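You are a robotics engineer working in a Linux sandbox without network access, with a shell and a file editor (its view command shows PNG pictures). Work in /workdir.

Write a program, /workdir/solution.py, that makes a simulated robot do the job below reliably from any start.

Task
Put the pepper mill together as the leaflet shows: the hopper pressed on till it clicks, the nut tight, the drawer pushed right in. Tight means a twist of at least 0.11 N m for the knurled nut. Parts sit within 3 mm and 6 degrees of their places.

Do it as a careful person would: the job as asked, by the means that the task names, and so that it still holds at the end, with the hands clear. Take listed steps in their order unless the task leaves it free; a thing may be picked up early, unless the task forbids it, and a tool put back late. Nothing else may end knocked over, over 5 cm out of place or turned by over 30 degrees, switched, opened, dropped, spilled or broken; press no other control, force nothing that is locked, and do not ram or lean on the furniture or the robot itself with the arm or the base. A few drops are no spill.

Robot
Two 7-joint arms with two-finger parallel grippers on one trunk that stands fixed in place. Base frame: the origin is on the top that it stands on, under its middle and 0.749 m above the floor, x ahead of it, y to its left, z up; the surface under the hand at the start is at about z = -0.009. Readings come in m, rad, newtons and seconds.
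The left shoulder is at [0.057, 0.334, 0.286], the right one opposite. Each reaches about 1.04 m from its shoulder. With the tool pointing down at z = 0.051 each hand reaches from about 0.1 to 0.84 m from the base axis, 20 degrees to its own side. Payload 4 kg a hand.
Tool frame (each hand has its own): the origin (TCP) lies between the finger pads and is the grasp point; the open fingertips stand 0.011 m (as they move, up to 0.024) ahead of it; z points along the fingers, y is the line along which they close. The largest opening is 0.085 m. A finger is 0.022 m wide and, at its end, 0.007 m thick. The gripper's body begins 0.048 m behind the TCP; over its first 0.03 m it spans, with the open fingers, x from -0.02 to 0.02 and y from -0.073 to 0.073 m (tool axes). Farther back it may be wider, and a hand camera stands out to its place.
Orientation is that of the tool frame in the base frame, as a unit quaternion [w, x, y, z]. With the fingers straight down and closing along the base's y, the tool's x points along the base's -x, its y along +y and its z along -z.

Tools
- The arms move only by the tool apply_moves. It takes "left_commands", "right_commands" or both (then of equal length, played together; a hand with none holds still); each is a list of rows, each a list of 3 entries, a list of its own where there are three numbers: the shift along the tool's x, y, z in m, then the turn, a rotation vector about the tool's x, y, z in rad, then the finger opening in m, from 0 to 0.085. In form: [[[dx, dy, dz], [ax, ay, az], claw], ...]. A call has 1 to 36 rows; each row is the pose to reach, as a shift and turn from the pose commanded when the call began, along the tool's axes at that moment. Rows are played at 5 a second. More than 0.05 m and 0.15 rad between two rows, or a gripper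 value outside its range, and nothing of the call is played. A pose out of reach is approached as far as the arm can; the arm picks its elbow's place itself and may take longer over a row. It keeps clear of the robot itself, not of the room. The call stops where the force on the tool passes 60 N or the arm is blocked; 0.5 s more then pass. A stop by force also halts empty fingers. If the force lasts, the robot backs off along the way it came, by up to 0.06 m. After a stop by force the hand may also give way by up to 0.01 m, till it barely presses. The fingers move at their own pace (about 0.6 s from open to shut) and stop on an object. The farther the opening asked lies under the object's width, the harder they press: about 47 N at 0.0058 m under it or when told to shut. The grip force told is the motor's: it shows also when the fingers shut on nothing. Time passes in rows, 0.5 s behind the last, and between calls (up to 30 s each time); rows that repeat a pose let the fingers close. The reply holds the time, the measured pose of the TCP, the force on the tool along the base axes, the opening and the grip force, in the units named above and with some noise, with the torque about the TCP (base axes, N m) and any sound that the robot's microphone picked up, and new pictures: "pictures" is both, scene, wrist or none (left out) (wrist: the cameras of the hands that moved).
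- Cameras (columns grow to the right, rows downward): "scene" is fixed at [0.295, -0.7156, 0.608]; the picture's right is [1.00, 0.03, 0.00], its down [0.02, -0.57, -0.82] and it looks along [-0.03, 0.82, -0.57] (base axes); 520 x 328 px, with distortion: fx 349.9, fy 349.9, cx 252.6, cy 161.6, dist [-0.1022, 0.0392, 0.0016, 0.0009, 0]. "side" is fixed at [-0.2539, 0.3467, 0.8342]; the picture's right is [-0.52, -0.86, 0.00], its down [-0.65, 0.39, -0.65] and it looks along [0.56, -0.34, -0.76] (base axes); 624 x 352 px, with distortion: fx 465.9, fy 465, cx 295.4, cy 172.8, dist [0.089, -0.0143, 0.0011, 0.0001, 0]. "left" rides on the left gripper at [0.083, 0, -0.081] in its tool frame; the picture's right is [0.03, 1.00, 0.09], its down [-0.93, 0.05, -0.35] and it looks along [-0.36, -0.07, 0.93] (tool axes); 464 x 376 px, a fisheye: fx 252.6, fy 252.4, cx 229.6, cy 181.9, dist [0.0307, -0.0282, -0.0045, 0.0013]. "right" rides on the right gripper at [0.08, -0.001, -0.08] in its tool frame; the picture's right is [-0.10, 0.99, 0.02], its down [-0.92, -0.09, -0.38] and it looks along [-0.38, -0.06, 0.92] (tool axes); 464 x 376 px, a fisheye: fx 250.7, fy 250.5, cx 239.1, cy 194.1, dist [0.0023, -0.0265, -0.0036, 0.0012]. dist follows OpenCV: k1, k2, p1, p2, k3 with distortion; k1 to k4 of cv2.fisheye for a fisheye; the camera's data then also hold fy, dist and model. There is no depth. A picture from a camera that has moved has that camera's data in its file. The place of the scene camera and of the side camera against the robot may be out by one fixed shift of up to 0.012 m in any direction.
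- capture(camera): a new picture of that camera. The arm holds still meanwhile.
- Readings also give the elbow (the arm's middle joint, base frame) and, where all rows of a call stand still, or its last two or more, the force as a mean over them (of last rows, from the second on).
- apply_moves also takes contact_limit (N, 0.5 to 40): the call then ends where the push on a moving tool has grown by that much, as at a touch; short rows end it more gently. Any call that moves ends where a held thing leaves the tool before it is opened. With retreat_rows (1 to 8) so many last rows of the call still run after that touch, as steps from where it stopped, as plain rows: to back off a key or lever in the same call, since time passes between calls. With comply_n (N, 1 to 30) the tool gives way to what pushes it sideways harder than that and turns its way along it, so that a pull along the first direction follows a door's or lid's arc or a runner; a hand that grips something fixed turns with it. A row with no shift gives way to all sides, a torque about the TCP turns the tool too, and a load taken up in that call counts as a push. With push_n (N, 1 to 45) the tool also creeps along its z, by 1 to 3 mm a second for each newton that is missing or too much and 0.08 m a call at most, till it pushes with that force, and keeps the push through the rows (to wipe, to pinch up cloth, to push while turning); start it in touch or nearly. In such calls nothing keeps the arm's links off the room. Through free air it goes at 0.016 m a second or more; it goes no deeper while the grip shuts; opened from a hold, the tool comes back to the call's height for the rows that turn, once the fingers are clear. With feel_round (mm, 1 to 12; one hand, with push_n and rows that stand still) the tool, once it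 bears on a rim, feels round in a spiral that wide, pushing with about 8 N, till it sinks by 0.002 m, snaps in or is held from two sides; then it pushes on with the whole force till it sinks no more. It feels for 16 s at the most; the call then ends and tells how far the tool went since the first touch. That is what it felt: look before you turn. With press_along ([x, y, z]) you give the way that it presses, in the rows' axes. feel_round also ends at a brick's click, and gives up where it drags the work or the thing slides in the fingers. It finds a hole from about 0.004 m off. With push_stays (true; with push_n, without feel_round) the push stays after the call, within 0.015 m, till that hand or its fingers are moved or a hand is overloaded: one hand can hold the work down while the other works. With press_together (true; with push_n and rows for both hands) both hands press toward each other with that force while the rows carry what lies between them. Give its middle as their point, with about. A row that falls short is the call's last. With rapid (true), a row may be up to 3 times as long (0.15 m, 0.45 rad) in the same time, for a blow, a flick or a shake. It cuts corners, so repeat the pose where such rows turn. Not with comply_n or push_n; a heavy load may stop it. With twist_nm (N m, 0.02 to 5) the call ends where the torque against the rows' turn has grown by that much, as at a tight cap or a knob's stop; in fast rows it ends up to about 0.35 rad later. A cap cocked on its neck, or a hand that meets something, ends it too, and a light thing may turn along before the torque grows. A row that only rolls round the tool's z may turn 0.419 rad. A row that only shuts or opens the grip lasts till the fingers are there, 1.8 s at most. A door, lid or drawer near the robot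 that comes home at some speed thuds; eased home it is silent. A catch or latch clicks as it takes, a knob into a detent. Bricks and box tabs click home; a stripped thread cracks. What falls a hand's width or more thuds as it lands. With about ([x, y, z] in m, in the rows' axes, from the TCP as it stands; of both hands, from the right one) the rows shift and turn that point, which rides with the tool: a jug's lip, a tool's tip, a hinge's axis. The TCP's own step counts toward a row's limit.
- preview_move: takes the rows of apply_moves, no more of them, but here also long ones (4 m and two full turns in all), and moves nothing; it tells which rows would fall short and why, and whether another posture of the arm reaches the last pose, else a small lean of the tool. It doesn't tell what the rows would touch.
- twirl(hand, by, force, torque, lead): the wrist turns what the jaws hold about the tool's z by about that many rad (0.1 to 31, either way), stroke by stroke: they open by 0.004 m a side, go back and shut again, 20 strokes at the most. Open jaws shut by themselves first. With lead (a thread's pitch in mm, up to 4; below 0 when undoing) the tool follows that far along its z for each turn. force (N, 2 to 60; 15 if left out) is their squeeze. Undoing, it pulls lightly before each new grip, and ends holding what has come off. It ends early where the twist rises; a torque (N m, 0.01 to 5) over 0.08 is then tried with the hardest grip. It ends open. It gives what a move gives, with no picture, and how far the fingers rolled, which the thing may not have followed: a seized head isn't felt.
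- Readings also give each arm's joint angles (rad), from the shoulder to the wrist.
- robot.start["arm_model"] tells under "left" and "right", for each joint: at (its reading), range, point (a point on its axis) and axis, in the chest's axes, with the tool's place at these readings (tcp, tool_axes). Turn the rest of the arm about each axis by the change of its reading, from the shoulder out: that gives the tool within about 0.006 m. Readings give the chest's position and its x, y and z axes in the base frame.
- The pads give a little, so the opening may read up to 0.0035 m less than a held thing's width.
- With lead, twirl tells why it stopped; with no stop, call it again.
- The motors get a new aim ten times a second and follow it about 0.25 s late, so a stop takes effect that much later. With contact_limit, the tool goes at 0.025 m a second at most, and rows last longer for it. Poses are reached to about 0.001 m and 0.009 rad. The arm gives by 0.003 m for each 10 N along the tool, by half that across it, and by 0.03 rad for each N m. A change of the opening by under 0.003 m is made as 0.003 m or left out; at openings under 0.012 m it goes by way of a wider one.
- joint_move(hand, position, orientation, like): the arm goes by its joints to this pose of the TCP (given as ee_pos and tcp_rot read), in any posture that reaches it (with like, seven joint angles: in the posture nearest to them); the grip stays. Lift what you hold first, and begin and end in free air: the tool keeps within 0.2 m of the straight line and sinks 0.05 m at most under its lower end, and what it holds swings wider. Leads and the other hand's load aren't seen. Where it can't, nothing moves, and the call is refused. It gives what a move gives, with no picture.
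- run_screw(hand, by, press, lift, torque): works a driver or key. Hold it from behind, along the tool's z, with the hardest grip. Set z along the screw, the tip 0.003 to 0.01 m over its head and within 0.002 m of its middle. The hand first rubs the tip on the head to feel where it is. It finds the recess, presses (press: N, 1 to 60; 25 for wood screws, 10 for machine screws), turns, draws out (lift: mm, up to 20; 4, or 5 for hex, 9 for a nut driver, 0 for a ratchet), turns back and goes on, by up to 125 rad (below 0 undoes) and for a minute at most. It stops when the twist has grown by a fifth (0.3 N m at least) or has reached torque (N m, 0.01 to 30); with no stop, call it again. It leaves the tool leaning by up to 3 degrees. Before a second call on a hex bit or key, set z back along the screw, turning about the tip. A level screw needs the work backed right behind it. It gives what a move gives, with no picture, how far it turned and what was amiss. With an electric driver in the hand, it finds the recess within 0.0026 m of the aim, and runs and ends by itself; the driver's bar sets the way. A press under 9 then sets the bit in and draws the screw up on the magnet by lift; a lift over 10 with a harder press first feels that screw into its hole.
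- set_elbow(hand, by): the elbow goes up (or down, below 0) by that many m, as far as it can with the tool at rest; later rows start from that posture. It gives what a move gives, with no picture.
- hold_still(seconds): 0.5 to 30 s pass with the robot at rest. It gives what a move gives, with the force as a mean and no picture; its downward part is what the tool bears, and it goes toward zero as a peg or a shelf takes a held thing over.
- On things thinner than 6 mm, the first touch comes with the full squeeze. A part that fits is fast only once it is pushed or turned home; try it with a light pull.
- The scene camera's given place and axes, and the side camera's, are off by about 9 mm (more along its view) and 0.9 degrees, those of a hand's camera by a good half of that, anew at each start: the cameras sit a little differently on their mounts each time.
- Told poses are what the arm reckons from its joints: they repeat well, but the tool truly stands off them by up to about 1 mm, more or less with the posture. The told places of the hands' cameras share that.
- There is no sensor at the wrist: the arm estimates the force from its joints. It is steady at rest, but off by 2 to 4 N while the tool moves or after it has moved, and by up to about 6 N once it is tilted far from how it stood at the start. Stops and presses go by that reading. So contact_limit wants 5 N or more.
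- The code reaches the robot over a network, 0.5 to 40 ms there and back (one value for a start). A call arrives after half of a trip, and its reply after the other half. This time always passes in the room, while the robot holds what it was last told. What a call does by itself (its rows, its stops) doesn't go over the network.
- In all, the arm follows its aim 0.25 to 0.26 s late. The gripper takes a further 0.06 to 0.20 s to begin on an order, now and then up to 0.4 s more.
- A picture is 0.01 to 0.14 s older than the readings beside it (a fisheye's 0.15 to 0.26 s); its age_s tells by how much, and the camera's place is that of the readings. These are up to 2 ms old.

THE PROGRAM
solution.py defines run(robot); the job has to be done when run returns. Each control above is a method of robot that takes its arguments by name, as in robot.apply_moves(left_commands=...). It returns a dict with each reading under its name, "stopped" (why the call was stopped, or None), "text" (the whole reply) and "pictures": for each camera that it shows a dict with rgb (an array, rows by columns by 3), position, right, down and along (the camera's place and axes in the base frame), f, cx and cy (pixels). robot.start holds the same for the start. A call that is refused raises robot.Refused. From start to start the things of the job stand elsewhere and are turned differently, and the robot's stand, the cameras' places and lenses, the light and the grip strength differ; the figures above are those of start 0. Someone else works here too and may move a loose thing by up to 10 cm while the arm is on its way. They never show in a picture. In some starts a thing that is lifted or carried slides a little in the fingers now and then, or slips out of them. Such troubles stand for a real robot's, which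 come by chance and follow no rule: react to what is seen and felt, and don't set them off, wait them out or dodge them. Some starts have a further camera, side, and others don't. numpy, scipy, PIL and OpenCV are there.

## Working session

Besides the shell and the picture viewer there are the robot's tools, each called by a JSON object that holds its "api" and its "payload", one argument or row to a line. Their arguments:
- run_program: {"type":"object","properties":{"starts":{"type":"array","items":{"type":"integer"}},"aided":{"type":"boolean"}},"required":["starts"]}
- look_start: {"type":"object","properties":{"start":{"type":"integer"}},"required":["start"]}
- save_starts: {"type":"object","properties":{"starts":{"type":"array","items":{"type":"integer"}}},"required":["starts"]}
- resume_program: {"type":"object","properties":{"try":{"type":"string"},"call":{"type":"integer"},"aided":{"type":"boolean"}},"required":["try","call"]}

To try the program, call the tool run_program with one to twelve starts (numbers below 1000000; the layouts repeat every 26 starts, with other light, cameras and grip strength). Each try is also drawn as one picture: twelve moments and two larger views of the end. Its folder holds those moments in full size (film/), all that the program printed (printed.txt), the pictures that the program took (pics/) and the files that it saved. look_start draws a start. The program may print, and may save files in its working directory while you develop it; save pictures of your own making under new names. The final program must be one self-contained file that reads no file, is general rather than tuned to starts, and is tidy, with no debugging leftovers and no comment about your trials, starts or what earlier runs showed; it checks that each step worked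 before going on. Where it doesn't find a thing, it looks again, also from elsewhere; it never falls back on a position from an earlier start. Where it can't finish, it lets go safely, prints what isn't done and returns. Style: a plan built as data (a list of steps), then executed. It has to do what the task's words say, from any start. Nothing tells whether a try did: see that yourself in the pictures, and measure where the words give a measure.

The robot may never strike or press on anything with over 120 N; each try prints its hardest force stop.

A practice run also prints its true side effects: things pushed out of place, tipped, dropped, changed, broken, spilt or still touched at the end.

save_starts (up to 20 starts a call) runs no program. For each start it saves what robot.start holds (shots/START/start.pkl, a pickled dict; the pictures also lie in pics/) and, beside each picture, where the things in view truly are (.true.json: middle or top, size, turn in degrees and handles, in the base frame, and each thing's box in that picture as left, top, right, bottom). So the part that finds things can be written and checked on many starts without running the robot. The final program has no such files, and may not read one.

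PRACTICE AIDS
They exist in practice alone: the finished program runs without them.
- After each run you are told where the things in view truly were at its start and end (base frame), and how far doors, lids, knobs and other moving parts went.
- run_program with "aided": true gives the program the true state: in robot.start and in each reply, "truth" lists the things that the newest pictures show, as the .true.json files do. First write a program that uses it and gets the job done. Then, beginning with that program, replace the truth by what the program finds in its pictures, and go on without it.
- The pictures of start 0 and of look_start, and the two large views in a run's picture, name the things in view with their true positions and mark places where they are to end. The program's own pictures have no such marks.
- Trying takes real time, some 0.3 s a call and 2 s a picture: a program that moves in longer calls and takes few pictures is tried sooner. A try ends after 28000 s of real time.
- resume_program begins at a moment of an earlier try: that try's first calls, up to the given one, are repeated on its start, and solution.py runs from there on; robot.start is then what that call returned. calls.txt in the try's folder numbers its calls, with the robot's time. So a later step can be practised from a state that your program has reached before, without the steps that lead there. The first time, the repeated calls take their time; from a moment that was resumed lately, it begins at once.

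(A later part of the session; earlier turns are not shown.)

```bash
cd /workdir/dev/src && cat 60_hands.py
```

```text
# ---------------------------------------------------------------------------- looking and handling

SAFE_HEIGHT = 0.37
STATIONS = [(0.37, 0.33, 0.0), (0.37, 0.33, -2.0), (0.62, 0.28, 0.0), (0.56, 0.2, 2.4),
            (0.5, 0.05, -1.5), (0.3, 0.08, 0.0), (0.18, 0.05, -1.5)]  # x, y, heading; mirrored on the right
LEANS = (0.0, 0.15, -0.15, 0.3, -0.3, 0.45, -0.45, 0.6, -0.6, 0.8, -0.8)
STEEP_LEANS = (0.8, -0.8, 0.65, -0.65, 0.95, -0.95)
CLOSE, HIGH = (0.06, 0.1, 0.15), (0.37, 0.42, 0.49)  # how far back a hand stands to look
OUT = 100.0  # the strain of a pose that cannot be taken
NO_VIEW = 8.0  # the cost of a viewpoint that is not worth taking


@dataclass
class Hold:
    """Which arm takes a part and how, and to which pose it can bring it that way."""
    form: Kind
    arm: Arm
    grip: Grip
    tool: np.ndarray  # in the part's frame
    goal: np.ndarray
    source: np.ndarray = None  # the part's pose when it was taken
    bias: np.ndarray = None  # how far off that pose the hand's camera saw it, in the tool's axes
    tries: int = 0  # how many setbacks may pass before the part is put down again

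    @property
    def kind(self):
        return self.form.part

    @property
    def frame(self):
        return self.arm.tool @ np.linalg.inv(self.tool)


class Handler:
    """Finds, picks up and puts down the parts, by poses that are in reach and have room."""

    def __init__(self, robot):
        self.rig = Rig(robot)
        self.scene = Scene(self.rig.fixed_solids())
        self.worker = None  # the arm that works over the mill
        self.held = None
        self.misses = []  # where parts were expected and not met with
        self.unsteady = [NUT]  # the forms that are pinched crosswise first, to centre them
        self.fumbles = 0  # the tries in a row that have not picked a part up
        self.barred = {arm: [] for arm in self.rig.arms}  # poses that an arm failed to take

    def strain(self, arm, tools, opening, but=(), extra=()):
        """How awkward tool poses are: 0 with room and reach to spare, OUT or more if impossible."""
        scene = self.scene
        postures, margin = arm.solve(tools)
        strain = np.where(margin > 0.02, 1 - ramp(margin, 0, 0.3), OUT)
        strain += 1.5 - 1.5 * ramp(postures[..., 5], 0.1, 0.4) + ramp(np.abs(postures[..., 4]), 1.1, 1.5)
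        strain += 3 * ramp(np.abs(postures[..., 0]), 1.9, 2.6)
        for pose_failed in self.barred[arm]:
            change = np.linalg.inv(pose_failed) @ tools
            strain += 4 * (length(place_of(change)) < 0.06) * (np.trace(change, axis1=-2, axis2=-1) > 3.95)
        inside = margin > 0.02
        if inside.any():
            centres, radii = arm.balls(tools[inside], opening)
            room = clearance(scene.solids(*but) + list(extra), centres, radii)
            room = np.minimum(room, (centres[..., 2] - radii - scene.table)[:, radii > 0.01].min(1))
            own = clearance(scene.fixed + list(extra), centres, radii)
            cost = OUT * (room < 0.001) + 3 * (1 - ramp(room, 0, 0.012)) + 3 * (1 - ramp(own, 0, 0.035))
            if scene.clutter:
                cost += (0.012 - clearance([scene.clutter], centres, radii)).clip(0) * 200
            strain[inside] += cost
        return strain

    def in_the_way(self, arm):
        scene = self.scene
        table = Solid(pose((scene.table - 0.1) * UP), (2, 2, 0.1))
        return [table] + scene.solids() + self.rig.other(arm).solids() + [scene.clutter] * bool(scene.clutter)

    def park(self, arm):
        arm.park(self.in_the_way(arm))

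    def go(self, arm, tool, alone=True):
        if alone:
            self.park(self.rig.other(arm))
        try:
            arm.travel(tool, self.in_the_way(arm))
        except Setback:
            self.barred[arm].append(tool)
            raise

    def look(self, arm):
        picture = self.rig.call("capture", camera=arm.name)["pictures"][arm.name]
        fingers = hand_balls(arm.width)
        fingers = fingers[fingers[:, 2] > -0.09]
        columns = [(*each.shoulder[:2], z, 0.048) for each in self.rig.arms for z in np.arange(0.04, 0.3, 0.04)]
        hidden = np.vstack([np.c_[carry(arm.tool, fingers[:, :3]), fingers[:, 3] + 0.001], columns])
        first = 6 * self.rig.arms.index(arm)
        view = View(picture, self.scene.gauge[first:first + 6], hidden)
        keep(self, arm, picture, hidden)  # DEBUG
        return view

    def viewpoint(self, arm, target, heading, backs=CLOSE):
        """The best pose from which the hand points at a target with its camera on a given side."""
        back, lean, toward = (grid.ravel() for grid in np.meshgrid(backs, (0, 0.25, 0.5, 0.75), around(8)))
        tools = pose(target, hand_axes(heading, lean, toward)) @ pose(-back[:, None] * UP)
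        cost = self.strain(arm, tools, WIDE_OPEN) + 3 * lean + 10 * (back - backs[0])
        cost += OUT * (tools[:, 2, 3] < target[2] + backs[0] - 0.02)
        sight = np.linspace(target + 0.01 * UP, carry(tools, [CAMERA])[:, 0], 20, axis=1)
        cost += OUT * (clearance(self.scene.fixed + self.scene.boards, sight, 0.004) < 0)
        cost += 2 * (clearance(self.scene.solids(), sight[:, 2:], 0.004) < 0)
        return min(cost.min(), NO_VIEW), tools[cost.argmin()]

    def opposite_viewpoints(self, arm, target, backs=CLOSE):
        options = [self.viewpoint(arm, target, heading, backs) for heading in around(12)]
        return min(zip(options[:6], options[6:]), key=lambda pair: sum(map(FIRST, pair)))

    def tour(self, viewpoints_for, arms=None):
        """Views from the viewpoints of the arm that takes them best, in the order that spares its wrist."""
        options = {arm: viewpoints_for(arm) for arm in arms or self.rig.arms}
        arm = min(options, key=lambda arm: sum(map(FIRST, options[arm])) + 4 * bool(len(arm.load)))
        tools = [tool for cost, tool in options[arm] if cost < NO_VIEW]
        tools.sort(key=lambda tool: arm.solve(tool)[0][6], reverse=bool(arm.posture[6] > 0))
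        views = []
        for tool in tools:
            self.open_wide(arm)
            try:
                self.go(arm, tool)
                views.append(self.look(arm))
            except Setback:
                if self.held or self.rig.reply["stopped"]:
                    raise
        return views

    def open_wide(self, arm):
        if arm.claw < WIDE_OPEN and not len(arm.load):
            self.rise(arm, WIDE_OPEN)
            arm.fingers(WIDE_OPEN)

    def rise(self, arm, opening):
        """Lifts the hand till it has room for this opening."""
        lifts = np.arange(0, 0.2, 0.02)
        roomy = arm.room(shifted(arm.tool, lifts[:, None] * UP), self.scene.solids(), opening) > 0.012
        if roomy.argmax():
            arm.nudge(lifts[roomy.argmax()] * UP, 0.02)

    def top_of(self, form, frame=None):
        points = self.scene.points_of(form, frame)
        return np.r_[middle_of(points)[:2], points[:, 2].max()]

    def examine(self, form, frame):
        """Looks from all round at what may be a part, and notes how it lies; tells whether it is there."""
        scene, kind, target = self.scene, form.part, self.top_of(form, frame)
        views = self.tour(lambda arm: [self.viewpoint(arm, target, heading) for heading in around(4)])
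        least = 0.065 if kind in FAINT else SURE
        if not views or not scene.search(kind.forms, scene.chart(kind, views, target, 0.07), least, 2):
            return False
        if kind is NUT:
            scene.settle_nut(views)
        return True

    def find(self, kind):
        """Searches the table from above: where the part was last seen, among the others, and then farther out."""
        scene, views, doubtful = self.scene, [], []
        middle = np.mean([pose((0.3, 0, 0)), *scene.places.values()], 0)
        last = scene.lost.get(kind, scene.hints.get(kind, middle))
        spots = scene.clutter.spots(scene.table, 0.04, 0.16)
        spots = spots[scene.vacant(kind, spots + 0.004 * UP)]
        spots = spots[np.argsort(np.minimum(length(spots - place_of(last)), 0.1 + length(spots - place_of(middle))))]
        while len(spots) and len(views) < 28:
            target, spots = spots[0], spots[length(spots - spots[0]) > 0.07]
            fresh = self.tour(lambda arm: self.opposite_viewpoints(arm, target, HIGH))
            if not fresh:
                continue
            chart = scene.chart(kind, fresh, target, 0.33)
            if kind is CASE and scene.search([CASE], chart):
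                return
            for merit, form, frame in scene.matches(kind.forms, chart):
                doubts = sum(length(place_of(frame - each)) < 0.015 for each in self.misses)
                if kind in scene.lost:
                    away = length(place_of(frame @ scene.within(form) - last)[:2])
                    doubts += (away > 0.03 and scene.clutter.distance(place_of(frame)[None])[0] < 0) - 0.4 * (away < 0.06)
                doubtful.append((merit / (1 + doubts), form, frame))
            if self.sift(doubtful, SURE):
                return
            views += chart.views
            spots = spots[tones_at(views, spots)[1] < 0.5]
        if not self.sift(doubtful, 0.05):
            raise Setback(f"the {kind.name} was not found")

    def sift(self, matches, least):
        """Examines the best few matches and strikes them off; tells whether one was the part."""
        for _ in range(4):
            merit, form, frame = max(matches, key=FIRST, default=(0, None, None))
            if merit < least:
                break
            if self.examine(form, frame):
                return True
            matches[:] = [each for each in matches if length(place_of(each[2] - frame)) > 0.03]
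        return False

    def missed(self, form, reason):
        """Notes that a part is not where it was thought to be, and returns the setback."""
        self.scene.lost[form.part] = self.scene.pose_of(form)
        self.misses.append(self.scene.places[form])
        return Setback(f"the {form.name} {reason}")

    def locate(self, kind):
        """The form in which a part lies on the table; it is looked for if that is not known."""
        scene = self.scene
        if kind is SPINDLE and kind in scene.lost and BLOCK in scene.places:
            views = self.tour(lambda arm: self.opposite_viewpoints(arm, self.top_of(STAND, scene.places[BLOCK])))
            if views and scene.track(BLOCK, views) and scene.spindle_in_block(views):
                self.unsteady.append(STAND)
                scene.forget(SPINDLE)
                scene.places[STAND] = scene.places.pop(BLOCK)
        if kind in scene.lost or not scene.form_of(kind):
            self.find(kind)
        return scene.form_of(kind)

    def inspect(self, form, arms=None):
        """Measures a part from close by, and sees whether the things round it have been moved."""
        scene, before = self.scene, self.scene.places[form]
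        views = self.tour(lambda arm: self.opposite_viewpoints(arm, self.top_of(form)), arms)
        if not views or not scene.track(form, views):
            raise self.missed(form, "is not where it was seen")
        if length(place_of(scene.places[form] - before)) > 0.025:
            raise Setback(f"the {form.name} has been moved")
        if form is NUT and scene.settle_nut(views) is not NUT:
            self.examine(NUT, before)
            raise Setback("the nut does not seem to stand upright")
        for other, frame in list(scene.places.items()):
            if (other is not form and tones_at(views, scene.points_of(other))[1].min() > 0.15
                    and scene.likeness(other, frame, views, strict=False) < 0.15):
                scene.search([other], scene.chart(other, views, place_of(frame), 0.17))
        return views

    def ways(self, form, arms=None, grips=None, leans=LEANS):
        """The ways to hold a part: the arm, the grip, the tool's poses in the part's frame, and a cost."""
        for lean, arm, grip in itertools.product(leans, arms or self.rig.arms, grips or form.grips):
            cost = 4 * abs(abs(lean) - leans[0]) + (abs(lean) != leans[0])
            cost += 0.5 * (arm is not self.worker) + 1.5 * form.grips.index(grip)
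            yield arm, grip, np.linalg.inv(self.scene.within(form)) @ grip.holds(self.scene.size, lean), cost

    def choose_hold(self, form, goals, costs, least=14.0, **limits):
        """The easiest way to take a part to one of the goals, each a run of its poses; or None."""
        scene, best = self.scene, None
        raised = shifted(scene.pose_of(form), np.outer((0, 0.05), UP))[:, None]
        for arm, grip, holds, cost in self.ways(form, **limits):
            width = grip.width * MM * scene.size
            taking = cost + self.strain(arm, raised @ holds, width + grip.spare * MM, [form]).max(0)
            for index in np.argsort(taking)[:3 if len(holds) > 8 else 8]:
                if taking[index] < least:
                    total = self.strain(arm, goals @ holds[index], width + 0.008, [form]).max(1) + costs
                    if taking[index] + total.min() < least:
                        least = taking[index] + total.min()
                        best = Hold(form, arm, grip, holds[index], goals[total.argmin(), -1])
        note("hold", form.name, best and (best.arm.name, round(np.pi - tilt_of(raised[0, 0] @ best.tool), 2), best.grip.width, round(float(tilt_of(best.goal)), 1)), round(least, 2))  # DEBUG
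        return best

    def above(self, hold):
        """The pose from which the hand goes down to a part."""
        tool = self.scene.pose_of(hold.form) @ hold.tool
        return shifted(tool, max(0.045, self.top_of(hold.form)[2] + 0.04 - tool[2, 3]) * UP)

    def take(self, hold, views):
        """Picks a part up, after a last look from just above it."""
        scene, form, arm = self.scene, hold.form, hold.arm
        crosswise = [replace(hold, tool=spun(pose(), turn) @ hold.tool) for turn in (1.57, -1.57, 1.0, -1.0)]
        strain = self.strain(arm, scene.pose_of(form) @ [each.tool for each in crosswise], 0.038, [form])
        twice = form in self.unsteady and strain.min() < 6
        first = crosswise[(strain + (0, 0, 1, 1)).argmin()] if twice else hold
        self.go(arm, self.above(first))
        view, before = self.look(arm), scene.places[form]
        if (tones_at(scene.past_mill(form, [view]), scene.points_of(form))[1] > 0.02).mean() > 0.6:
            if not scene.track(form, [view]):
                raise self.missed(form, "is not under the hand")
            if length(place_of(scene.places[form] - before)) > 0.005:
                raise Setback(f"the {form.name} has been moved")
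            learn = form in ON_THE_TABLE and form is not NUT
            scene.places[form] = scene.pinpoint(form, before, views + [view], learn)[0]
        check(self, form)  # DEBUG
        if first is not hold:
            self.pinch(first)
            arm.fingers(arm.width + hold.grip.spare * MM)
            arm.line(self.above(first), 0.015)
        self.pick_up(hold)

    def pinch(self, hold):
        """Shuts the fingers on a part, which centres it between them."""
        scene, form, arm = self.scene, hold.form, hold.arm
        width, aim = hold.grip.width * MM * scene.size, scene.pose_of(form) @ hold.tool
        if not arm.is_at(self.above(hold), 0.01, 0.2):
            self.go(arm, self.above(hold))
        arm.fingers(width + hold.grip.spare * MM)
        try:
            tool = self.reach_down(hold, aim)
        except Setback:
            self.barred[arm].append(aim)
            raise
        arm.fingers(width - hold.grip.slack * MM - 0.005)
        note("grip", form.name, round(arm.width * 1000, 1), round(width * 1000, 1), step_between(tool, arm.tool)[0] * 1000)  # DEBUG
        if abs(arm.width - width + 0.0008) > hold.grip.slack * MM:
            raise self.missed(form, "is not between the fingers as it should be")
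        closing = arm.tool[:3, 1]
        shift = place_of(tool - aim) + closing * (place_of(arm.tool - tool) @ closing)
        scene.places[form] = shifted(scene.places[form], shift)

    def reach_down(self, hold, tool):
        """Lowers the open hand round a part; for a flat part, it feels for the table."""
        arm, width = hold.arm, hold.grip.width * MM * self.scene.size
        if hold.grip.z > 2 or self.scene.places[hold.form][2, 3] > self.scene.table + 0.05:
            arm.home_in(tool)
        else:
            arm.home_in(shifted(tool, 0.002 * UP))
            if arm.creep(shifted(tool, -0.01 * UP), 0.001, 6):
                rise = hold.grip.z * MM - (fingertips(width) - fingertips(arm.width)) * tool[2, 2]
                note("table felt", (arm.tool[2, 3] + rise - tool[2, 3]) * 1000)  # DEBUG
                if arm.tool[2, 3] + rise > tool[2, 3] + 0.0035:
                    raise Setback(f"the fingers came down on the {hold.kind.name}")
                tool = shifted(tool, (arm.tool[2, 3] + rise - tool[2, 3]) * UP)
            arm.nudge(0.009 * UP, 0.01)
            for gap in (0.003, 0.001, 0.0):
                arm.line(shifted(tool, gap * UP))
        if not arm.is_at(tool, 0.0025, 0.04):
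            raise Setback(f"the {arm.name} hand did not get down to the {hold.kind.name}")
        return tool

    def pick_up(self, hold):
        scene, arm = self.scene, hold.arm
        self.pinch(hold)
        hold.source, self.fumbles = scene.pose_of(hold.form), 0
        seen = scene.fit(hold.kind.shape, hold.source, [self.look(arm)], 0.003, free=(0, 1))[0]
        hold.bias = (place_of(seen - hold.source) @ arm.tool[:3, :3]).clip(-0.0015, 0.0015)
        note("bias", hold.bias * 1000)  # DEBUG
        hold.tool, self.held = np.linalg.inv(hold.source) @ arm.tool, hold
        points = scene.points_of(hold.kind, np.linalg.inv(hold.tool))
        points = points[::len(points) // 60 + 1]
        arm.load = np.c_[points, np.full(len(points), 0.001)]
        if hold.form is STAND:
            scene.places[BLOCK] = scene.places[STAND]
        scene.forget(hold.kind)
        if arm.nudge(0.03 * UP, 0.01):
            raise Setback(f"the {hold.kind.name} did not come up")

    def sight_load(self, view):
        """Sees whether the held part has slid down or sagged in the fingers, and allows for it."""
        scene, hold = self.scene, self.held
        tool = hold.arm.tool @ pose(hold.bias)
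        pads = pose(carry(tool, [0.008 * UP])[0], about(2, bearing(tool[:3, 1]) - np.pi / 2))
        within = np.linalg.inv(pads) @ tool @ np.linalg.inv(hold.tool)
        shape = hold.kind.shape.moved(pose(place_of(within) / scene.size, within[:3, :3]))
        free, sags = ((1, 2, 4), (0, 0.1, -0.1)) if hold.kind.sides else ((1, 2), (0,))
        found = [scene.fit(shape, pads @ pose(-drop * UP, about(1, sag)), [view], 0.003, free, pads[:3, :3])
                 for drop in (0, 0.004, 0.008) for sag in sags]
        frame, support = max(found, key=SECOND)
        frame = frame if support > 1.15 * found[0][1] else found[0][0]
        (_, _, rise), (_, sag, _) = step_between(pads, frame)
        note("load", hold.kind.name, round(rise * 1000, 1), round(np.degrees(sag), 1), round(support, 2), round(found[0][1], 2))  # DEBUG
        if support > 0.22:
            change = pose(rise * (rise < -0.003) * UP, about(1, sag * (abs(sag) > 0.05)))
            hold.tool = np.linalg.inv(pads @ change @ within) @ tool

    def let_go(self, spare=0.012):
        arm, self.held = self.held.arm, None
        arm.load = arm.load[:0]
        arm.fingers(arm.width + spare)

    def put_down(self, frame):
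        """Lowers the held part to a pose till it touches, and lets go of it."""
        scene, hold, arm = self.scene, self.held, self.held.arm
        tool = frame @ hold.tool
        self.go(arm, shifted(tool, 0.03 * UP))
        if not arm.creep(shifted(tool, 0.005 * UP), 0.005):
            arm.creep(shifted(tool, -0.008 * UP), 0.001, 6)
        if hold.kind is CASE or tilt_of(frame) < 0.05 and tilt_of(hold.source) < 0.05:
            scene.places[hold.kind] = frame
        else:
            scene.lost[hold.kind] = frame
        self.let_go(hold.grip.spare * MM)
        arm.nudge(0.06 * UP, 0.015)

    def free_spots(self, radius, but=()):
        """Places on the table for a part, and for each how cramped it would stand there."""
        scene = self.scene
        spots = scene.clutter.spots(scene.table, 0.025, 0.0)
        gap = clearance(scene.solids(*but) + [scene.clutter], spots[:, None] + 0.01 * UP, radius)
        return spots[gap > 0.006], 2 - 2 * ramp(gap[gap > 0.006], 0, 0.045)

    def upright_strain(self, arm, spots, height, but=()):
        """For each spot, the mean strain of an upright hand that turns round above it."""
        tools = pose(spots[:, None] + height * UP, hand_axes(around(12)))
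        return np.sort(self.strain(arm, tools, 0.05, but).clip(None, 6), 1)[:, :9].mean(1)

    def handy_places(self, kind, axes=np.eye(3)):
        """Poses on the table of a part that is tilted so, and what it costs the worker to take it there."""
        scene, arm = self.scene, self.worker
        points = scene.points_of(kind, pose(axes=axes))
        foot = np.r_[middle_of(points)[:2], points[:, 2].min()]
        spots, costs = self.free_spots(length((points - foot)[:, :2]).max(), [kind])
        mine, other = (self.upright_strain(each, spots, 0.03, [kind]) for each in (arm, self.rig.other(arm)))
        costs += 2 * mine
        if CASE in scene.places:
            costs += 4 * np.abs(length(spots - place_of(scene.places[CASE])) - 0.2)
        best, turns = np.union1d(np.argsort(costs)[:25], np.argsort(costs + 2 * other)[:20]), around(12)
        goals = pose(spots[best, None], about(2, turns)) @ pose(-foot, axes)
        return goals.reshape(-1, 1, 4, 4), np.repeat(costs[best] - costs.min(), len(turns))

    def stopovers(self, form, goals, goal_costs, **limits):
        """Places on the table from which a part could be taken on to one of the goals, and their costs."""
        places, costs = self.handy_places(form.part, form.within[:3, :3])
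        onward = np.full(len(places), OUT)
        for arm, grip, holds, cost in self.ways(form, **limits):
            opening = (grip.width * self.scene.size + grip.spare) * MM
            for hold in holds[::len(holds) // 8 or 1]:
                rest = cost + (self.strain(arm, goals @ hold, opening - 0.008, [form]).max(1) + goal_costs).min()
                if rest < 14:
                    onward = np.minimum(onward, rest + self.strain(arm, places[:, 0] @ hold, opening, [form]))
        return places, costs + onward - min(onward.min(), 14)

    def fetch(self, form, goals, **limits):
        """Looks at a part and picks it up so that it can reach a goal; tells whether there is a way.

        `goals` is called anew after the look and gives the runs of poses and their costs.
        """
        hold = self.choose_hold(form, *goals(), **limits)
        if hold:
            views = self.inspect(form, [hold.arm])
            hold = self.choose_hold(form, *goals(), arms=[hold.arm], **limits)
            if hold:
                self.take(hold, views)
        return bool(hold)

    def fetch_or_shift(self, form, goals, leans):
        """Fetches a part by its first grip, and tells whether it has.

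        Where there is no way, or that grip keeps failing, the part is moved to a better place instead.
        """
        limits, grips = {"grips": form.grips[:1], "leans": leans}, form.grips
        self.fumbles += 1
        if self.fumbles > 3 and self.fumbles % 2 == 0 and len(grips) > 1:
            grips = grips[1:]
        elif self.fetch(form, goals, **limits):
            return True
        if form is STAND or not self.fetch(form, lambda: self.stopovers(form, *goals(), **limits),
                                           grips=grips, least=24):
            self.inspect(form)
            raise Setback(f"there is no way to take the {form.name}")
        self.put_down(self.held.goal)
        return False

    def turn_up(self, form):
        """Turns a part that has fallen over toward upright, as far as one grip can."""
        kind, lying = form.part, form.within[:3, :3]
        righted = about(1, -1.6) @ lying if tilt_of(lying) > 2 else np.eye(3)
        if kind is LID:  # leaning fingers cannot lay it flat, so it is left to tip the rest of the way
            righted = about(1, 1.15)
        if self.fetch_or_shift(form, lambda: self.handy_places(kind, righted), STEEP_LEANS):
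            self.put_down(self.held.goal)

    def free_hands(self):
        """After a setback: lifts the hands off the work and, unless it is worth keeping, puts their load down."""
        scene, hold = self.scene, self.held
        if hold and (not len(hold.arm.load) or hold.tries < -1):
            scene.lost[hold.kind] = hold.frame
            self.let_go()
        for arm in sorted(self.rig.arms, key=lambda arm: -arm.tool[2, 3]):
            if not len(arm.load) and arm.width > arm.claw + 0.002:
                arm.fingers(arm.width + 0.012)
            self.rise(arm, arm.width)
        if self.held:
            hold.tries -= 1
            if hold.tries < 0 and hold.form is STAND:
                self.put_down(hold.source)
            elif hold.tries < 0:
                goals, costs = self.handy_places(hold.kind, hold.form.within[:3, :3])
                costs += self.strain(hold.arm, goals[:, 0] @ hold.tool, hold.arm.width + 0.016)
                self.put_down(goals[costs.argmin(), 0] if costs.min() < OUT else hold.source)
```

```bash
cd /workdir/dev/src && head -c 29000 70_steps.py
```

```text
# ---------------------------------------------------------------------------- the steps

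DRAWER_OUT, DRAWER_LET_GO, DRAWER_HOME = 88, 34, 5.5  # its middle's distance from the mill's axis, mm
THREAD, SQUARE = 12.5, 7.5  # their lengths on the spindle, mm
NUT_TIGHT = 133.5  # the tight nut's foot over the mill's, mm
SEARCH = np.vstack([np.zeros(3), 0.0008 * level(around(6)), 0.0016 * level(around(8))])


class Assembler(Handler):
    """The steps of the job. Each checks its own result and raises a Setback if that is amiss."""

    def survey(self):
        scene, views = self.scene, []
        for arm in self.rig.arms:
            arm.nudge(max(0.01, SAFE_HEIGHT - arm.tool[2, 3]) * UP)
        for arm, (x, y, heading) in itertools.product(self.rig.arms, STATIONS):
            with contextlib.suppress(Setback):
                axes = hand_axes(heading * arm.side, 0.18, heading * arm.side)
                self.go(arm, pose((x, y * arm.side, SAFE_HEIGHT), axes))
                views.append(self.look(arm))
        scene.study(views)
        for frame in list(scene.places.values()):
            if tones_at(views, place_of(frame))[1] < 1.3:
                views = views + self.tour(lambda arm: self.opposite_viewpoints(arm, place_of(frame), HIGH))
        if views is not scene.overview:
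            scene.study(views)

    def find_parts(self):
        for form in ON_THE_TABLE:
            self.locate(form.part)
        self.scene.clutter = Clutter(self.scene.overview, self.scene.table, self.scene.solids())

    def feel_table(self):
        scene = self.scene
        spots, costs = self.free_spots(0.02)
        costs = [costs + self.upright_strain(arm, spots, 0.03) + 2 * length(spots - place_of(scene.places[CASE]))
                 for arm in self.rig.arms]
        side, index = np.unravel_index(np.argmin(costs), np.shape(costs))
        arm, spot = self.rig.arms[side], spots[index]
        tools = pose(spot + fingertips(0) * UP, hand_axes(around(12)))
        tool = tools[self.strain(arm, tools, 0).argmin()]
        self.go(arm, shifted(tool, 0.1 * UP))
        if tones_at([self.look(arm)], spot + disc(0, 0, 5, 15, 25))[0][:, BARE].mean() < 0.8:
            self.barred[arm] += list(tools)
            raise Setback("something lies where the table was to be felt")
        arm.fingers(0)
        arm.line(shifted(tool, 0.035 * UP), 0.02)
        arm.creep(shifted(tool, -0.025 * UP), 0.003)
        if not self.rig.reply["stopped"] or arm.tool[2, 3] > tool[2, 3] + 0.02:
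            raise Setback("the table was not felt where it was seen")
        note("table", scene.table, arm.tool[2, 3] - fingertips(0))  # DEBUG
        scene.set_table(arm.tool[2, 3] - fingertips(0))
        arm.nudge(0.1 * UP, 0.02)

    def sight_mill(self, views):
        """Measures the case in fresh views."""
        scene, before = self.scene, self.scene.places[CASE]
        if not views or not scene.track(CASE, views[-1:]):
            scene.lost[CASE] = before
            self.find(CASE)
        if not views or length(place_of(scene.places[CASE] - before)) > 0.012:
            raise Setback("the case was not where it had been seen")
        scene.places[CASE] = scene.pinpoint(CASE, scene.places[CASE], views, learn=len(views) > 1)[0]
        check(self, CASE)  # DEBUG
        return views

    def find_front(self):
        """Looks at the four faces of the case; tells whether it is clear which has the drawer's opening."""
        scene = self.scene
        top, faces = place_of(scene.in_mill(z=80)), yaw_of(scene.places[CASE]) + around(4)
        views = self.sight_mill(self.tour(lambda arm: [
            min((self.viewpoint(arm, top + 0.07 * level(face + turn), face + turn) for turn in (0, 0.4, -0.4)),
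                key=FIRST) for face in faces]))
        shades = [scene.lintel_shade(scene.in_mill(turn=turn), views) for turn in around(4)]
        note("shades", shades)  # DEBUG
        fronts = [turn for turn, shade in zip(around(4), shades) if (shade or 0) > 0.25]
        fronts = fronts or [turn for turn, shade in zip(around(4), shades) if shade is None]
        if len(fronts) == 1:
            scene.places[CASE] = scene.in_mill(turn=fronts[0])
            scene.mounted = {kind: spun(pose(), -fronts[0]) @ seat for kind, seat in scene.mounted.items()}
        check(self, CASE)  # DEBUG
        return len(fronts) == 1

    def post_poses(self, worker, spot, but=()):
        """Poses in which the other hand's shut fingers stand in the way of the crank, and their strain."""
        size, helper = self.scene.size, self.rig.other(worker)
        toward, lean, roll = (grid.ravel() for grid in np.meshgrid(around(24), (1.2, 1.35, 1.5), around(4)))
        tools = pose(spot + (141 * UP - 47 * level(toward)) * MM * size, hand_axes(toward + roll, lean, toward))
        tools = tools @ pose(-fingertips(0) * UP)
        over = pose(spot + 0.16 * size * UP, hand_axes(bearing(spot - worker.shoulder)))
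        sweep = worker.solids(over, 0.08) + [rod(place_of(over) + 0.068 * UP, place_of(over) + 0.2 * UP, 0.105)]
        strain = np.maximum(self.strain(helper, tools, 0, (*but, CASE), sweep),
                            self.strain(helper, shifted(tools, 0.06 * UP), 0, (*but, CASE)))
        return tools, strain + 0.3 * np.abs(np.sin(roll))

    def lane_strain(self, frames, but):
        """For poses of the case, the strain of sliding the drawer in."""
        size, grip = self.scene.size, DRAWER.grips[0]
        lane = frames[:, None] @ pose(np.outer((DRAWER_OUT, DRAWER_HOME + 20), (MM * size, 0, 0)) + 0.01 * UP)
        holds = np.array([grip.holds(size, -lean)[0] for lean in (0.3, 0.45, 0.6)])
        strain = np.min([self.strain(arm, lane[:, :, None] @ holds, 0.075, but).max(1).min(1)
                         for arm in self.rig.arms], 0)
        gap = clearance(self.scene.solids(*but) + [self.scene.clutter], self.scene.points_of(DRAWER, lane[:, 0]), 0)
        return strain + 8 * (1 - ramp(gap, 0, 0.02))

    def work_places(self):
        """Poses of the case at which the job can be done, with their costs and workers; its own is first."""
        scene, here, arms = self.scene, self.scene.places[CASE], self.rig.arms
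        gone = (CASE, RING, HOPPER, LID, CRANK, NUT)
        spots, costs = self.free_spots(0.066 * scene.size, [CASE])
        spots, costs = np.vstack([place_of(here), spots]), np.r_[-1.5, costs + 3 * length(spots - place_of(here))]
        costs += 2 * ramp(spots[:, 0], 0.25, 0.1)
        upright = np.array([sum(self.upright_strain(arm, spots, z, gone) for z in (0.06, 0.11, 0.21)) for arm in arms])
        spindle = scene.places[STAND] @ np.vstack([STAND.grips[0].holds(scene.size, lean) for lean in (0, 0.3, -0.3)])
        costs += 0.5 * np.min([self.strain(arm, spindle, 0.026, [STAND]).min() + strain
                               for arm, strain in zip(arms, upright)], 0).clip(None, 18) + 0.05 * upright.max(0)
        options = []
        for index in [0, *1 + np.argsort((costs + upright.min(0))[1:])[:60]]:
            both = [upright[side, index] + self.post_poses(arm, spots[index], gone)[1].min()
                    for side, arm in enumerate(arms)]
            frames = pose(spots[index], about(2, yaw_of(here) + around(16 if index else 1)))
            total = costs[index] + min(both) + self.lane_strain(frames, (*gone, DRAWER))
            options += [(frame, cost, arms[np.argmin(both)]) for frame, cost in zip(frames, total)]
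            BREAK[tuple(spots[index][:2])] = np.array([costs[index], upright[np.argmin(both), index], min(both) - upright[np.argmin(both), index], total.min() - costs[index] - min(both)])  # DEBUG
        return options[:1] + sorted(options[1:], key=SECOND)[:150]

    def stand_case(self):
        """Sees to it that the case stands where both hands can work on it."""
        self.locate(CASE)
        for moves in range(3):
            front_known = self.find_front()
            options = self.work_places()
            note("places", [(o[0][:2, 3], round(float(yaw_of(o[0])), 2), round(o[1], 2), o[2].name) for o in options[:2]])  # DEBUG
            _, cost, self.worker = options[0]
            frames, costs, _ = map(np.array, zip(*options[1:]))
            if front_known and cost < costs.min() + moves:
                return
            if self.fetch(CASE, lambda: (frames[:, None], costs - costs.min())):
                self.put_down(self.held.goal)
            elif front_known and cost < OUT / 2:
                return
        raise Setback("there is no place to work on the case")

    def pick_for_mill(self, kind, route):
        """Picks a part up so that it can follow a route in the mill; if need be, by way of a handier place."""
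        for _ in range(6):
            form = self.locate(kind)
            leans = LEANS if form in (STAND, DRAWER) else STEEP_LEANS if kind is SPINDLE else [0.0]
            if form is not kind and kind is not SPINDLE:
                self.turn_up(form)
            elif self.fetch_or_shift(form, lambda: (route(), 0.0), leans):
                return
        raise Setback(f"there is no way to take the {kind.name} to the mill")

    def way_down(self, kind):
        """For each of many turns, a part's poses over the mill and in its seat."""
        heights = (100 if kind is SPINDLE else 160, kind.seat + 12)
        return np.stack([self.scene.in_mill(z=z, turn=around(24)) for z in heights], 1)

    def look_past_load(self):
        view = self.look(self.held.arm)
        self.sight_load(view)
        return view.without(self.scene.points_of(self.held.kind, self.held.frame))

    def hover(self):
        """Brings the held part over the mill and returns its turn.

        The case is measured from two sides; one is enough for the lid, whose hole is wide.
        """
        hold, arm, turns, views = self.held, self.held.arm, around(24), []
        tools = self.way_down(hold.kind) @ hold.tool
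        strain = self.strain(arm, tools, arm.width + 0.012, [CASE]).max(1)
        sweep = ndimage.maximum_filter1d(strain, 9 if hold.kind is CRANK else 1, mode="wrap")
        last = (sweep + 0.5 * np.roll(strain, 12).clip(None, 3)).argmin()
        first = (strain + 1.5 * np.cos(turns - turns[last])).argmin()
        note("hover", round(sweep[last], 2), round(strain[first], 2), first, last)  # DEBUG
        if strain[last] > OUT / 2:
            raise Setback(f"the {arm.name} hand cannot reach the mill")
        for index in [last] if hold.kind is LID else dict.fromkeys((first, last)):
            self.go(arm, self.way_down(hold.kind)[index, 0] @ hold.tool)
            views.append(self.look_past_load())
        self.sight_mill(views)
        return turns[last]

    def lower_into_seat(self, tries):
        """Lowers the held part at one (shift, turn) after another till it sinks to its seat."""
        scene, hold, arm, kind = self.scene, self.held, self.held.arm, self.held.kind

        def tool(height):
            return shifted(scene.in_mill(z=height, turn=turn) @ hold.tool, shift)

        def proud():
            return (arm.tool - tool(kind.seat))[2, 3] / MM

        leeway, shoulders = kind.leeway, []
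        for count, (shift, turn) in enumerate(tries):
            arm.line(tool(kind.entry + 14), 0.012)
            for gap in (9, 6, 4, 3, kind.seat - 6 - kind.entry):
                if arm.creep(tool(kind.entry + gap), 0.005 if gap > 0 else 0.002):
                    break
            note("lower", kind.name, shift * 1000, round(turn, 2), round(proud(), 1), (arm.tool - tool(0))[:2, 3] * 1000, arm.reading("contact_force"))  # DEBUG
            if kind is not CRANK and proud() > leeway and (proud() < leeway + 8 or count % 4 == 1):
                self.sight_load(self.look(arm))
            if proud() < leeway:
                return turn
            if kind is CRANK:
                shoulders.append(proud() - THREAD * (proud() > SQUARE + THREAD / 2))
                leeway = np.percentile(shoulders, 75) - SQUARE + kind.leeway
            arm.nudge((tool(kind.entry + 12) - arm.tool)[2, 3] * UP, 0.008)
        raise Setback(f"the {kind.name} did not go into its seat")

    def mount(self, kind):
        """Puts a part on the mill's axis."""
        scene = self.scene
        if not self.held:
            if STAND in scene.places and self.work_places()[0][1] > 12:
                self.stand_case()
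            self.pick_for_mill(kind, lambda: self.way_down(kind)[::2])
            self.held.tries = 9 if kind is SPINDLE else 1
        arm, turn = self.held.arm, self.hover()
        self.rig.heard = ""
        if kind is CRANK:
            turn = self.lower_into_seat((np.zeros(3), turn + 0.1 * step) for step in range(-9, 10))
        else:
            self.lower_into_seat((shift, turn) for shift in SEARCH)
        self.let_go()
        scene.mounted[kind] = spun(pose(kind.seat * MM * scene.size * UP), turn)
        arm.nudge((scene.in_mill(z=205) - arm.tool)[2, 3] * UP, 0.015)

    def over_mill(self, height, opening):
        """The worker's upright poses with the fingertips at a height over the mill's foot, and their strain."""
        tools = pose(place_of(self.scene.in_mill(z=height)) + fingertips(opening) * UP, hand_axes(around(12)))
        return tools, self.strain(self.worker, tools, opening, [CASE])

    def sight_from_above(self):
        tools, strain = self.over_mill(204, WIDE_OPEN)
        first = (strain[:6] + strain[6:]).argmin()
        viewpoints = [(strain[index], tools[index]) for index in (first, first + 6)]
        return self.sight_mill(self.tour(lambda arm: viewpoints, [self.worker]))

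    def touch_from_above(self, height, opening):
        """Sets the worker's fingertips on the mill; returns how far above this height they touch, in mm."""
        arm = self.worker
        tools, strain = self.over_mill(height, opening)
        tool = tools[(strain + 0.1 * np.abs(arm.solve(tools)[0][:, 6] - arm.posture[6])).argmin()]
        self.go(arm, shifted(tool, 0.045 * UP))
        arm.fingers(opening)
        arm.home_in(shifted(tool, 0.01 * UP))
        arm.creep(shifted(tool, -0.008 * UP), 0.001, 6)
        note("touch", height, (arm.tool - tool)[2, 3] / MM, self.rig.reply["stopped"], arm.reading("contact_force"))  # DEBUG
        return (arm.tool - tool)[2, 3] / MM

    def press_hopper(self):
        """Presses on the hopper's rim with both fingertips, ever harder, till it clicks."""
        def clicked():
            return "snap" in self.rig.heard or "click" in self.rig.heard

        if clicked():
            return
        self.sight_from_above()
        self.touch_from_above(LID.seat, 0.0538 * self.scene.size - 0.007)
        for force in (15, 25, 35, 45):
            if not clicked():
                self.worker.rest(12, push_n=force)
                note("press", force, self.rig.heard, self.worker.tool[2, 3] * 1000, self.worker.width * 1000)  # DEBUG
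        self.worker.nudge(0.07 * UP, 0.015)
        if not clicked():
            raise Setback("the hopper did not click")

    def sight_crank(self):
        """Measures the case and the way that the crank points."""
        scene, views, found = self.scene, self.sight_from_above(), []
        knob = CRANK.patches[0][0] * scene.size
        for turn, droop in itertools.product(around(24), (0.05, 0.2)):
            guess = scene.in_mill(z=CRANK.seat + 1, turn=turn) @ pose(axes=about(1, droop))
            if min(tones_at([view], carry(guess, knob))[0][:, BARE].mean() for view in views) < 0.5:
                frame, support = scene.fit(CRANK.shape, guess, views, 0.008, free=(3, 4, 5))
                found.append((frame, support * tones_at(views, carry(frame, knob))[0][:, WARM].mean()))
        frame, merit = max(found, key=SECOND, default=(None, 0))
        note("crank", sorted(round(s, 2) for _, s in found)[::-1][:6], found and np.degrees([yaw_of(frame), tilt_of(frame)]))  # DEBUG
        if merit < 0.12:
            raise Setback("the crank is not seen on the mill")
        scene.mounted[CRANK] = np.linalg.inv(scene.places[CASE]) @ frame
        return frame

    def round_nut(self, tool):
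        """Sets the worker's open fingers round the nut."""
        self.go(self.worker, shifted(tool, 0.035 * UP), alone=False)
        self.worker.fingers(0.034)
        self.worker.home_in(tool)
        if not self.worker.is_at(tool, 0.003, 0.04):
            raise Setback("the fingers did not get down to the nut")

    def screw_down(self):
        """Turns the nut till the torque has been reached twice over."""
        scene, arm = self.scene, self.worker
        height, tight = NUT.seat + 2.5, 0
        for _ in range(8):
            middle = place_of(scene.in_mill(z=height)) + fingertips(0.0215) * UP
            self.round_nut(pose(middle, hand_axes(bearing(middle - arm.shoulder))))
            start = arm.tool
            stop = str(self.rig.call("twirl", hand=arm.name, by=12, force=20, torque=0.22, lead=1.0)["stopped"])
            note("twirl", stop, self.rig.reply.get("fingers rolled"), (arm.tool - start)[:3, 3] * 1000, arm.tool[:2, 2], self.rig.heard)  # DEBUG
            height = max(height + (arm.tool - start)[2, 3] / MM, NUT_TIGHT + 2)
            tight = tight + 1 if "torque" in stop else 0
            arm.fingers(0.034)
            arm.nudge(0.05 * UP, 0.015)
            if tight == 2 or "nothing" in stop:
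                return tight == 2
            scene.track(CASE, [self.look(arm)])
        return False

    def tighten_nut(self):
        """Screws the nut down while the other hand keeps the crank from turning along."""
        scene, arm, helper = self.scene, self.worker, self.rig.other(self.worker)
        if NUT not in scene.mounted:
            self.mount(NUT)
        crank = self.sight_crank()
        posts, strain = self.post_poses(arm, place_of(scene.places[CASE]))
        ahead = (yaw_of(crank) - bearing(-posts[:, :3, 2])) % (2 * np.pi)
        strain += 0.05 * ahead + 20 * (np.abs(wrap(ahead)) < 0.6)
        note("post", strain.min(), posts[strain.argmin()][:3, 2:].T.round(2).tolist(), helper.solve(posts[strain.argmin()]))  # DEBUG
        if strain.min() > OUT / 2:
            raise Setback("no hand can hold the crank")
        if abs(wrap(ahead[strain.argmin()])) < 0.6:
            self.turn_spindle(1.5 - wrap(ahead[strain.argmin()]))
        post = posts[strain.argmin()]
        helper.fingers(0)
        self.go(helper, shifted(post, 0.05 * UP))
        self.barred[helper].append(post)
        try:
            helper.home_in(post)
            tight = self.screw_down()
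        finally:
            self.park(arm)
            helper.nudge(0.006 * level(bearing(post[:3, 2]) + np.pi / 2) - 0.01 * post[:3, 2], 0.006)
            helper.nudge(0.05 * UP, 0.015)
        proud = self.touch_from_above(NUT_TIGHT + 18, 0)
        arm.nudge(0.05 * UP, 0.015)
        if proud < -4 and not tight:
            scene.lost[NUT] = scene.places[CASE] @ scene.mounted.pop(NUT)
        if proud > 3 or not tight:
            raise Setback("the nut did not come down tight")

    def turn_spindle(self, turn):
        """Turns the crank by way of the nut, and leaves it in the middle of its play on the square."""
        arm, play = self.worker, np.copysign(0.087, turn)
        turns = np.r_[np.linspace(0, turn + play, int(abs(turn + play) / 0.13) + 2), [turn + play] * 3, turn]
        runs = spun(self.over_mill(NUT_TIGHT + 4, 0.0215)[0][:, None], -turns)
        wraps_round = np.ptp(arm.solve(runs)[0][..., 6], axis=1) > 4
        run = runs[(self.strain(arm, runs, 0.034, [CASE]).max(1) + OUT * wraps_round).argmin()]
        self.park(self.rig.other(arm))
        self.round_nut(run[0])
        arm.fingers(0.0215 * self.scene.size - 0.007)
        arm.follow(run[1:])
        arm.fingers(0.034)
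        arm.nudge(0.05 * UP, 0.015)
        self.scene.mounted[CRANK] = spun(pose(), turn) @ self.scene.mounted[CRANK]

    def point_crank(self):
        """Turns the crank till it points as on the leaflet."""
        if NUT not in self.scene.mounted:
            raise Setback("there is no nut to turn the crank by")
        for count in range(5):
            turn = wrap(-yaw_of(self.sight_crank()) + yaw_of(self.scene.places[CASE]) + np.pi / 2)
            if count and abs(turn) < 0.04:
                return
            self.turn_spindle(turn)
        raise Setback("the crank does not point as on the leaflet")

    def sight_front(self):
        """Measures the case from the front."""
        target, front = place_of(self.scene.in_mill(100, 70)), yaw_of(self.scene.places[CASE])
        return self.sight_mill(self.tour(lambda arm: sorted(
            (self.viewpoint(arm, target, front + turn) for turn in (0, 0.5, -0.5, 1.0, -1.0)), key=FIRST)[:2]))

    def sight_drawer(self):
        """Notes where the drawer is in the case, if it is; returns how far it stands out, in mm."""
        scene, views = self.scene, self.sight_front()
        lane = carry(scene.places[CASE], np.mgrid[49:104:5, -20:21:40, 0:1].T[0] * MM * scene.size)
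        covered = 5 * np.cumprod(tones_at(views, lane)[0][..., WARM].min(0) > 0.5).sum()
        found = [scene.fit(DRAWER_FRONT, scene.in_mill(DRAWER_HOME + covered + x, DRAWER.seat), views, 0.004,
                           blockers=scene.solids_of(CASE)[2:3]) for x in (0, 4, 8, 12)]
        frame, support = max(found, key=SECOND)
        seat = np.linalg.inv(scene.places[CASE]) @ frame
        note("drawer", covered, [round(s, 2) for _, s in found], place_of(seat) * 1000 / scene.size, scene.lintel_shade(scene.places[CASE], views))  # DEBUG
        if covered:
            inside = DRAWER in scene.mounted or support > 0.2 and abs(seat[1, 3]) < 0.004
        else:
            inside = (scene.lintel_shade(scene.places[CASE], views) or 0) < 0.2 or support > 0.33
        if inside:
            scene.forget(DRAWER)
            scene.mounted[DRAWER] = seat
        elif DRAWER in scene.mounted:
            scene.lost[DRAWER] = scene.places[CASE] @ scene.mounted.pop(DRAWER)
            raise Setback("the drawer is not seen in the case")
        return seat[0, 3] / MM - DRAWER_HOME * scene.size

    def check_case(self):
        """Makes sure, looking past the held part, that the case stands where it did."""
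        scene = self.scene
        frame, support = scene.fit(MILL.shape, scene.places[CASE], [self.look_past_load()], 0.003,
                                   blockers=scene.solids_of(CASE)[3:])
        note("still there", support, place_of(frame - scene.places[CASE]) * 1000)  # DEBUG
        if support < 0.15 or length(place_of(frame - scene.places[CASE])) > 0.005:
            raise Setback("the case has moved")

    def insert_drawer(self):
        """Slides the drawer as far into the case as the fingers can follow."""
        scene = self.scene
        if DRAWER in scene.lost:
            self.sight_drawer()
        if DRAWER in scene.mounted:
            return
        self.locate(DRAWER)
        views = self.sight_front()
        note("front", scene.lintel_shade(scene.places[CASE], views))  # DEBUG
        if (scene.lintel_shade(scene.places[CASE], views) or 1) < 0.15:
            self.find_front()
        self.pick_for_mill(DRAWER, lambda: np.array([[scene.in_mill(x, DRAWER.seat + z) for x, z in (
            (DRAWER_OUT, 110), (DRAWER_OUT, 0), (DRAWER_LET_GO, 0))]]))
        hold, arm, front = self.held, self.held.arm, scene.places[CASE][:3, 0]

        def tool(x, z):
            return scene.in_mill(x, DRAWER.seat + z) @ hold.tool

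        self.go(arm, tool(DRAWER_OUT, 110))
        self.check_case()
        self.go(arm, tool(DRAWER_OUT, 12))
        self.look_past_load()
        try:
            arm.home_in(tool(78, 7))
            arm.creep(tool(78, -3), 0.001, 6)
            floor = max((arm.tool - tool(78, 0))[2, 3] / MM, 0)
            note("floor", (arm.tool - tool(78, 0))[2, 3] / MM, self.rig.reply["stopped"] is not None)  # DEBUG
            for lift in (1, 3, -1, 5):
                arm.home_in(tool(78, floor + lift))
                if not arm.creep(tool(DRAWER_LET_GO, floor + lift), 0.003):
                    break
                note("stuck", lift, (np.linalg.inv(scene.places[CASE]) @ hold.frame)[:3, 3] * 1000)  # DEBUG
                arm.line(tool(78, floor + lift), 0.005)
            else:
                raise Setback("the drawer does not slide in")
        except Setback:
            if len(arm.load):
                arm.line(tool(DRAWER_OUT, 2), 0.005)
            raise
        self.let_go()
        scene.mounted[DRAWER] = np.linalg.inv(scene.places[CASE]) @ hold.frame
        arm.nudge(0.03 * front - 0.04 * arm.tool[:3, 2], 0.012)

    def push_drawer(self):
        """Pushes the drawer home by its knob, with shut fingers."""
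        scene = self.scene
        self.insert_drawer()
        out = self.sight_drawer()
        if out < 1.5:
            return
        lean, roll = (grid.ravel() for grid in np.meshgrid((0.3, 0.45, 0.6, 0.8), around(4)))
        pushes = pose(axes=hand_axes(roll, lean, np.pi)) @ pose(-fingertips(0) * UP)
        tools = np.array([scene.in_mill(x, 25) @ pushes for x in (68, 115)])
        strain = np.array([self.strain(arm, tools, 0, [CASE], scene.solids_of(CASE)[2:3]).max(0)
                           + length(place_of(arm.tool - scene.places[CASE])) for arm in self.rig.arms])
        strain += 2 * np.abs(lean - 0.6) + 0.3 * np.abs(np.cos(roll))
        side, index = np.unravel_index(strain.argmin(), strain.shape)
        arm, push = self.rig.arms[side], pushes[index]
        arm.fingers(0)
        self.go(arm, scene.in_mill(82 + out, 25 - 7 * (out > 40)) @ push)
        touched = arm.creep(scene.in_mill(61, 25) @ push, 0.003, 15)
        note("pushed", touched, arm.reading("contact_force"), self.rig.heard)  # DEBUG
        arm.nudge(0.025 * scene.places[CASE][:3, 0], 0.01)
        if self.sight_drawer() > 1.5:
            raise Setback("the drawer is not right in")

    def withdraw(self):
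        if self.held:
            self.held.tries = 0
        self.free_hands()
        for arm in sorted(self.rig.arms, key=lambda arm: -arm.tool[2, 3]):
            self.park(arm)


# ---------------------------------------------------------------------------- the plan

@dataclass
class Step:
    """What is to be the case afterward, the action that brings it about, and its arguments."""
    aim: str
    action: callable
    arguments: tuple = ()
    tries: int = 12
    vital: bool = True  # whether the later steps depend on it


PLAN = [
    Step("the table surveyed", Assembler.survey, tries=3),
    Step("the parts found", Assembler.find_parts, tries=4),
    Step("the table's height felt", Assembler.feel_table),
    Step("the case in reach of both hands", Assembler.stand_case),
    Step("the spindle in the case", Assembler.mount, (SPINDLE,)),
    Step("the burr ring in the case", Assembler.mount, (RING,)),
    Step("the hopper on the case", Assembler.mount, (HOPPER,)),
    Step("the hopper clicked home", Assembler.press_hopper, tries=3, vital=False),
    Step("the lid on the hopper", Assembler.mount, (LID,)),
    Step("the crank on the spindle's square", Assembler.mount, (CRANK,)),
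    Step("the nut on the thread", Assembler.mount, (NUT,)),
    Step("the nut tight", Assembler.tighten_nut, tries=5, vital=False),
    Step("the crank pointing as on the leaflet", Assembler.point_crank, tries=3, vital=False),
    Step("the drawer in its opening", Assembler.insert_drawer),
    Step("the drawer right in", Assembler.push_drawer),
]
FINISH = Step("the hands clear", Assembler.withdraw)


def carry_out(assembler, step):
    """Tries a step till it has worked; tells whether it has."""
    for attempt in range(step.tries):
        try:
            note("==", step.aim, assembler.rig.readings["time"], CALLS[0])  # DEBUG
            if attempt:
                assembler.free_hands()
            step.action(assembler, *step.arguments)
            return True
        except Setback as setback:
            print(f"{step.aim}: {setback}")
            note("!!", setback)  # DEBUG
    return False


def run(robot):
    assembler, left = Assembler(robot), [*PLAN, FINISH]
    for step in PLAN:
        if carry_out(assembler, step):
            left.remove(step)
        elif step.vital:
            break
    if carry_out(assembler, FINISH):
        left.remove(FINISH)
    print("Not done: " + "; ".join(step.aim for step in left) if left else "The pepper mill is put together.")
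```

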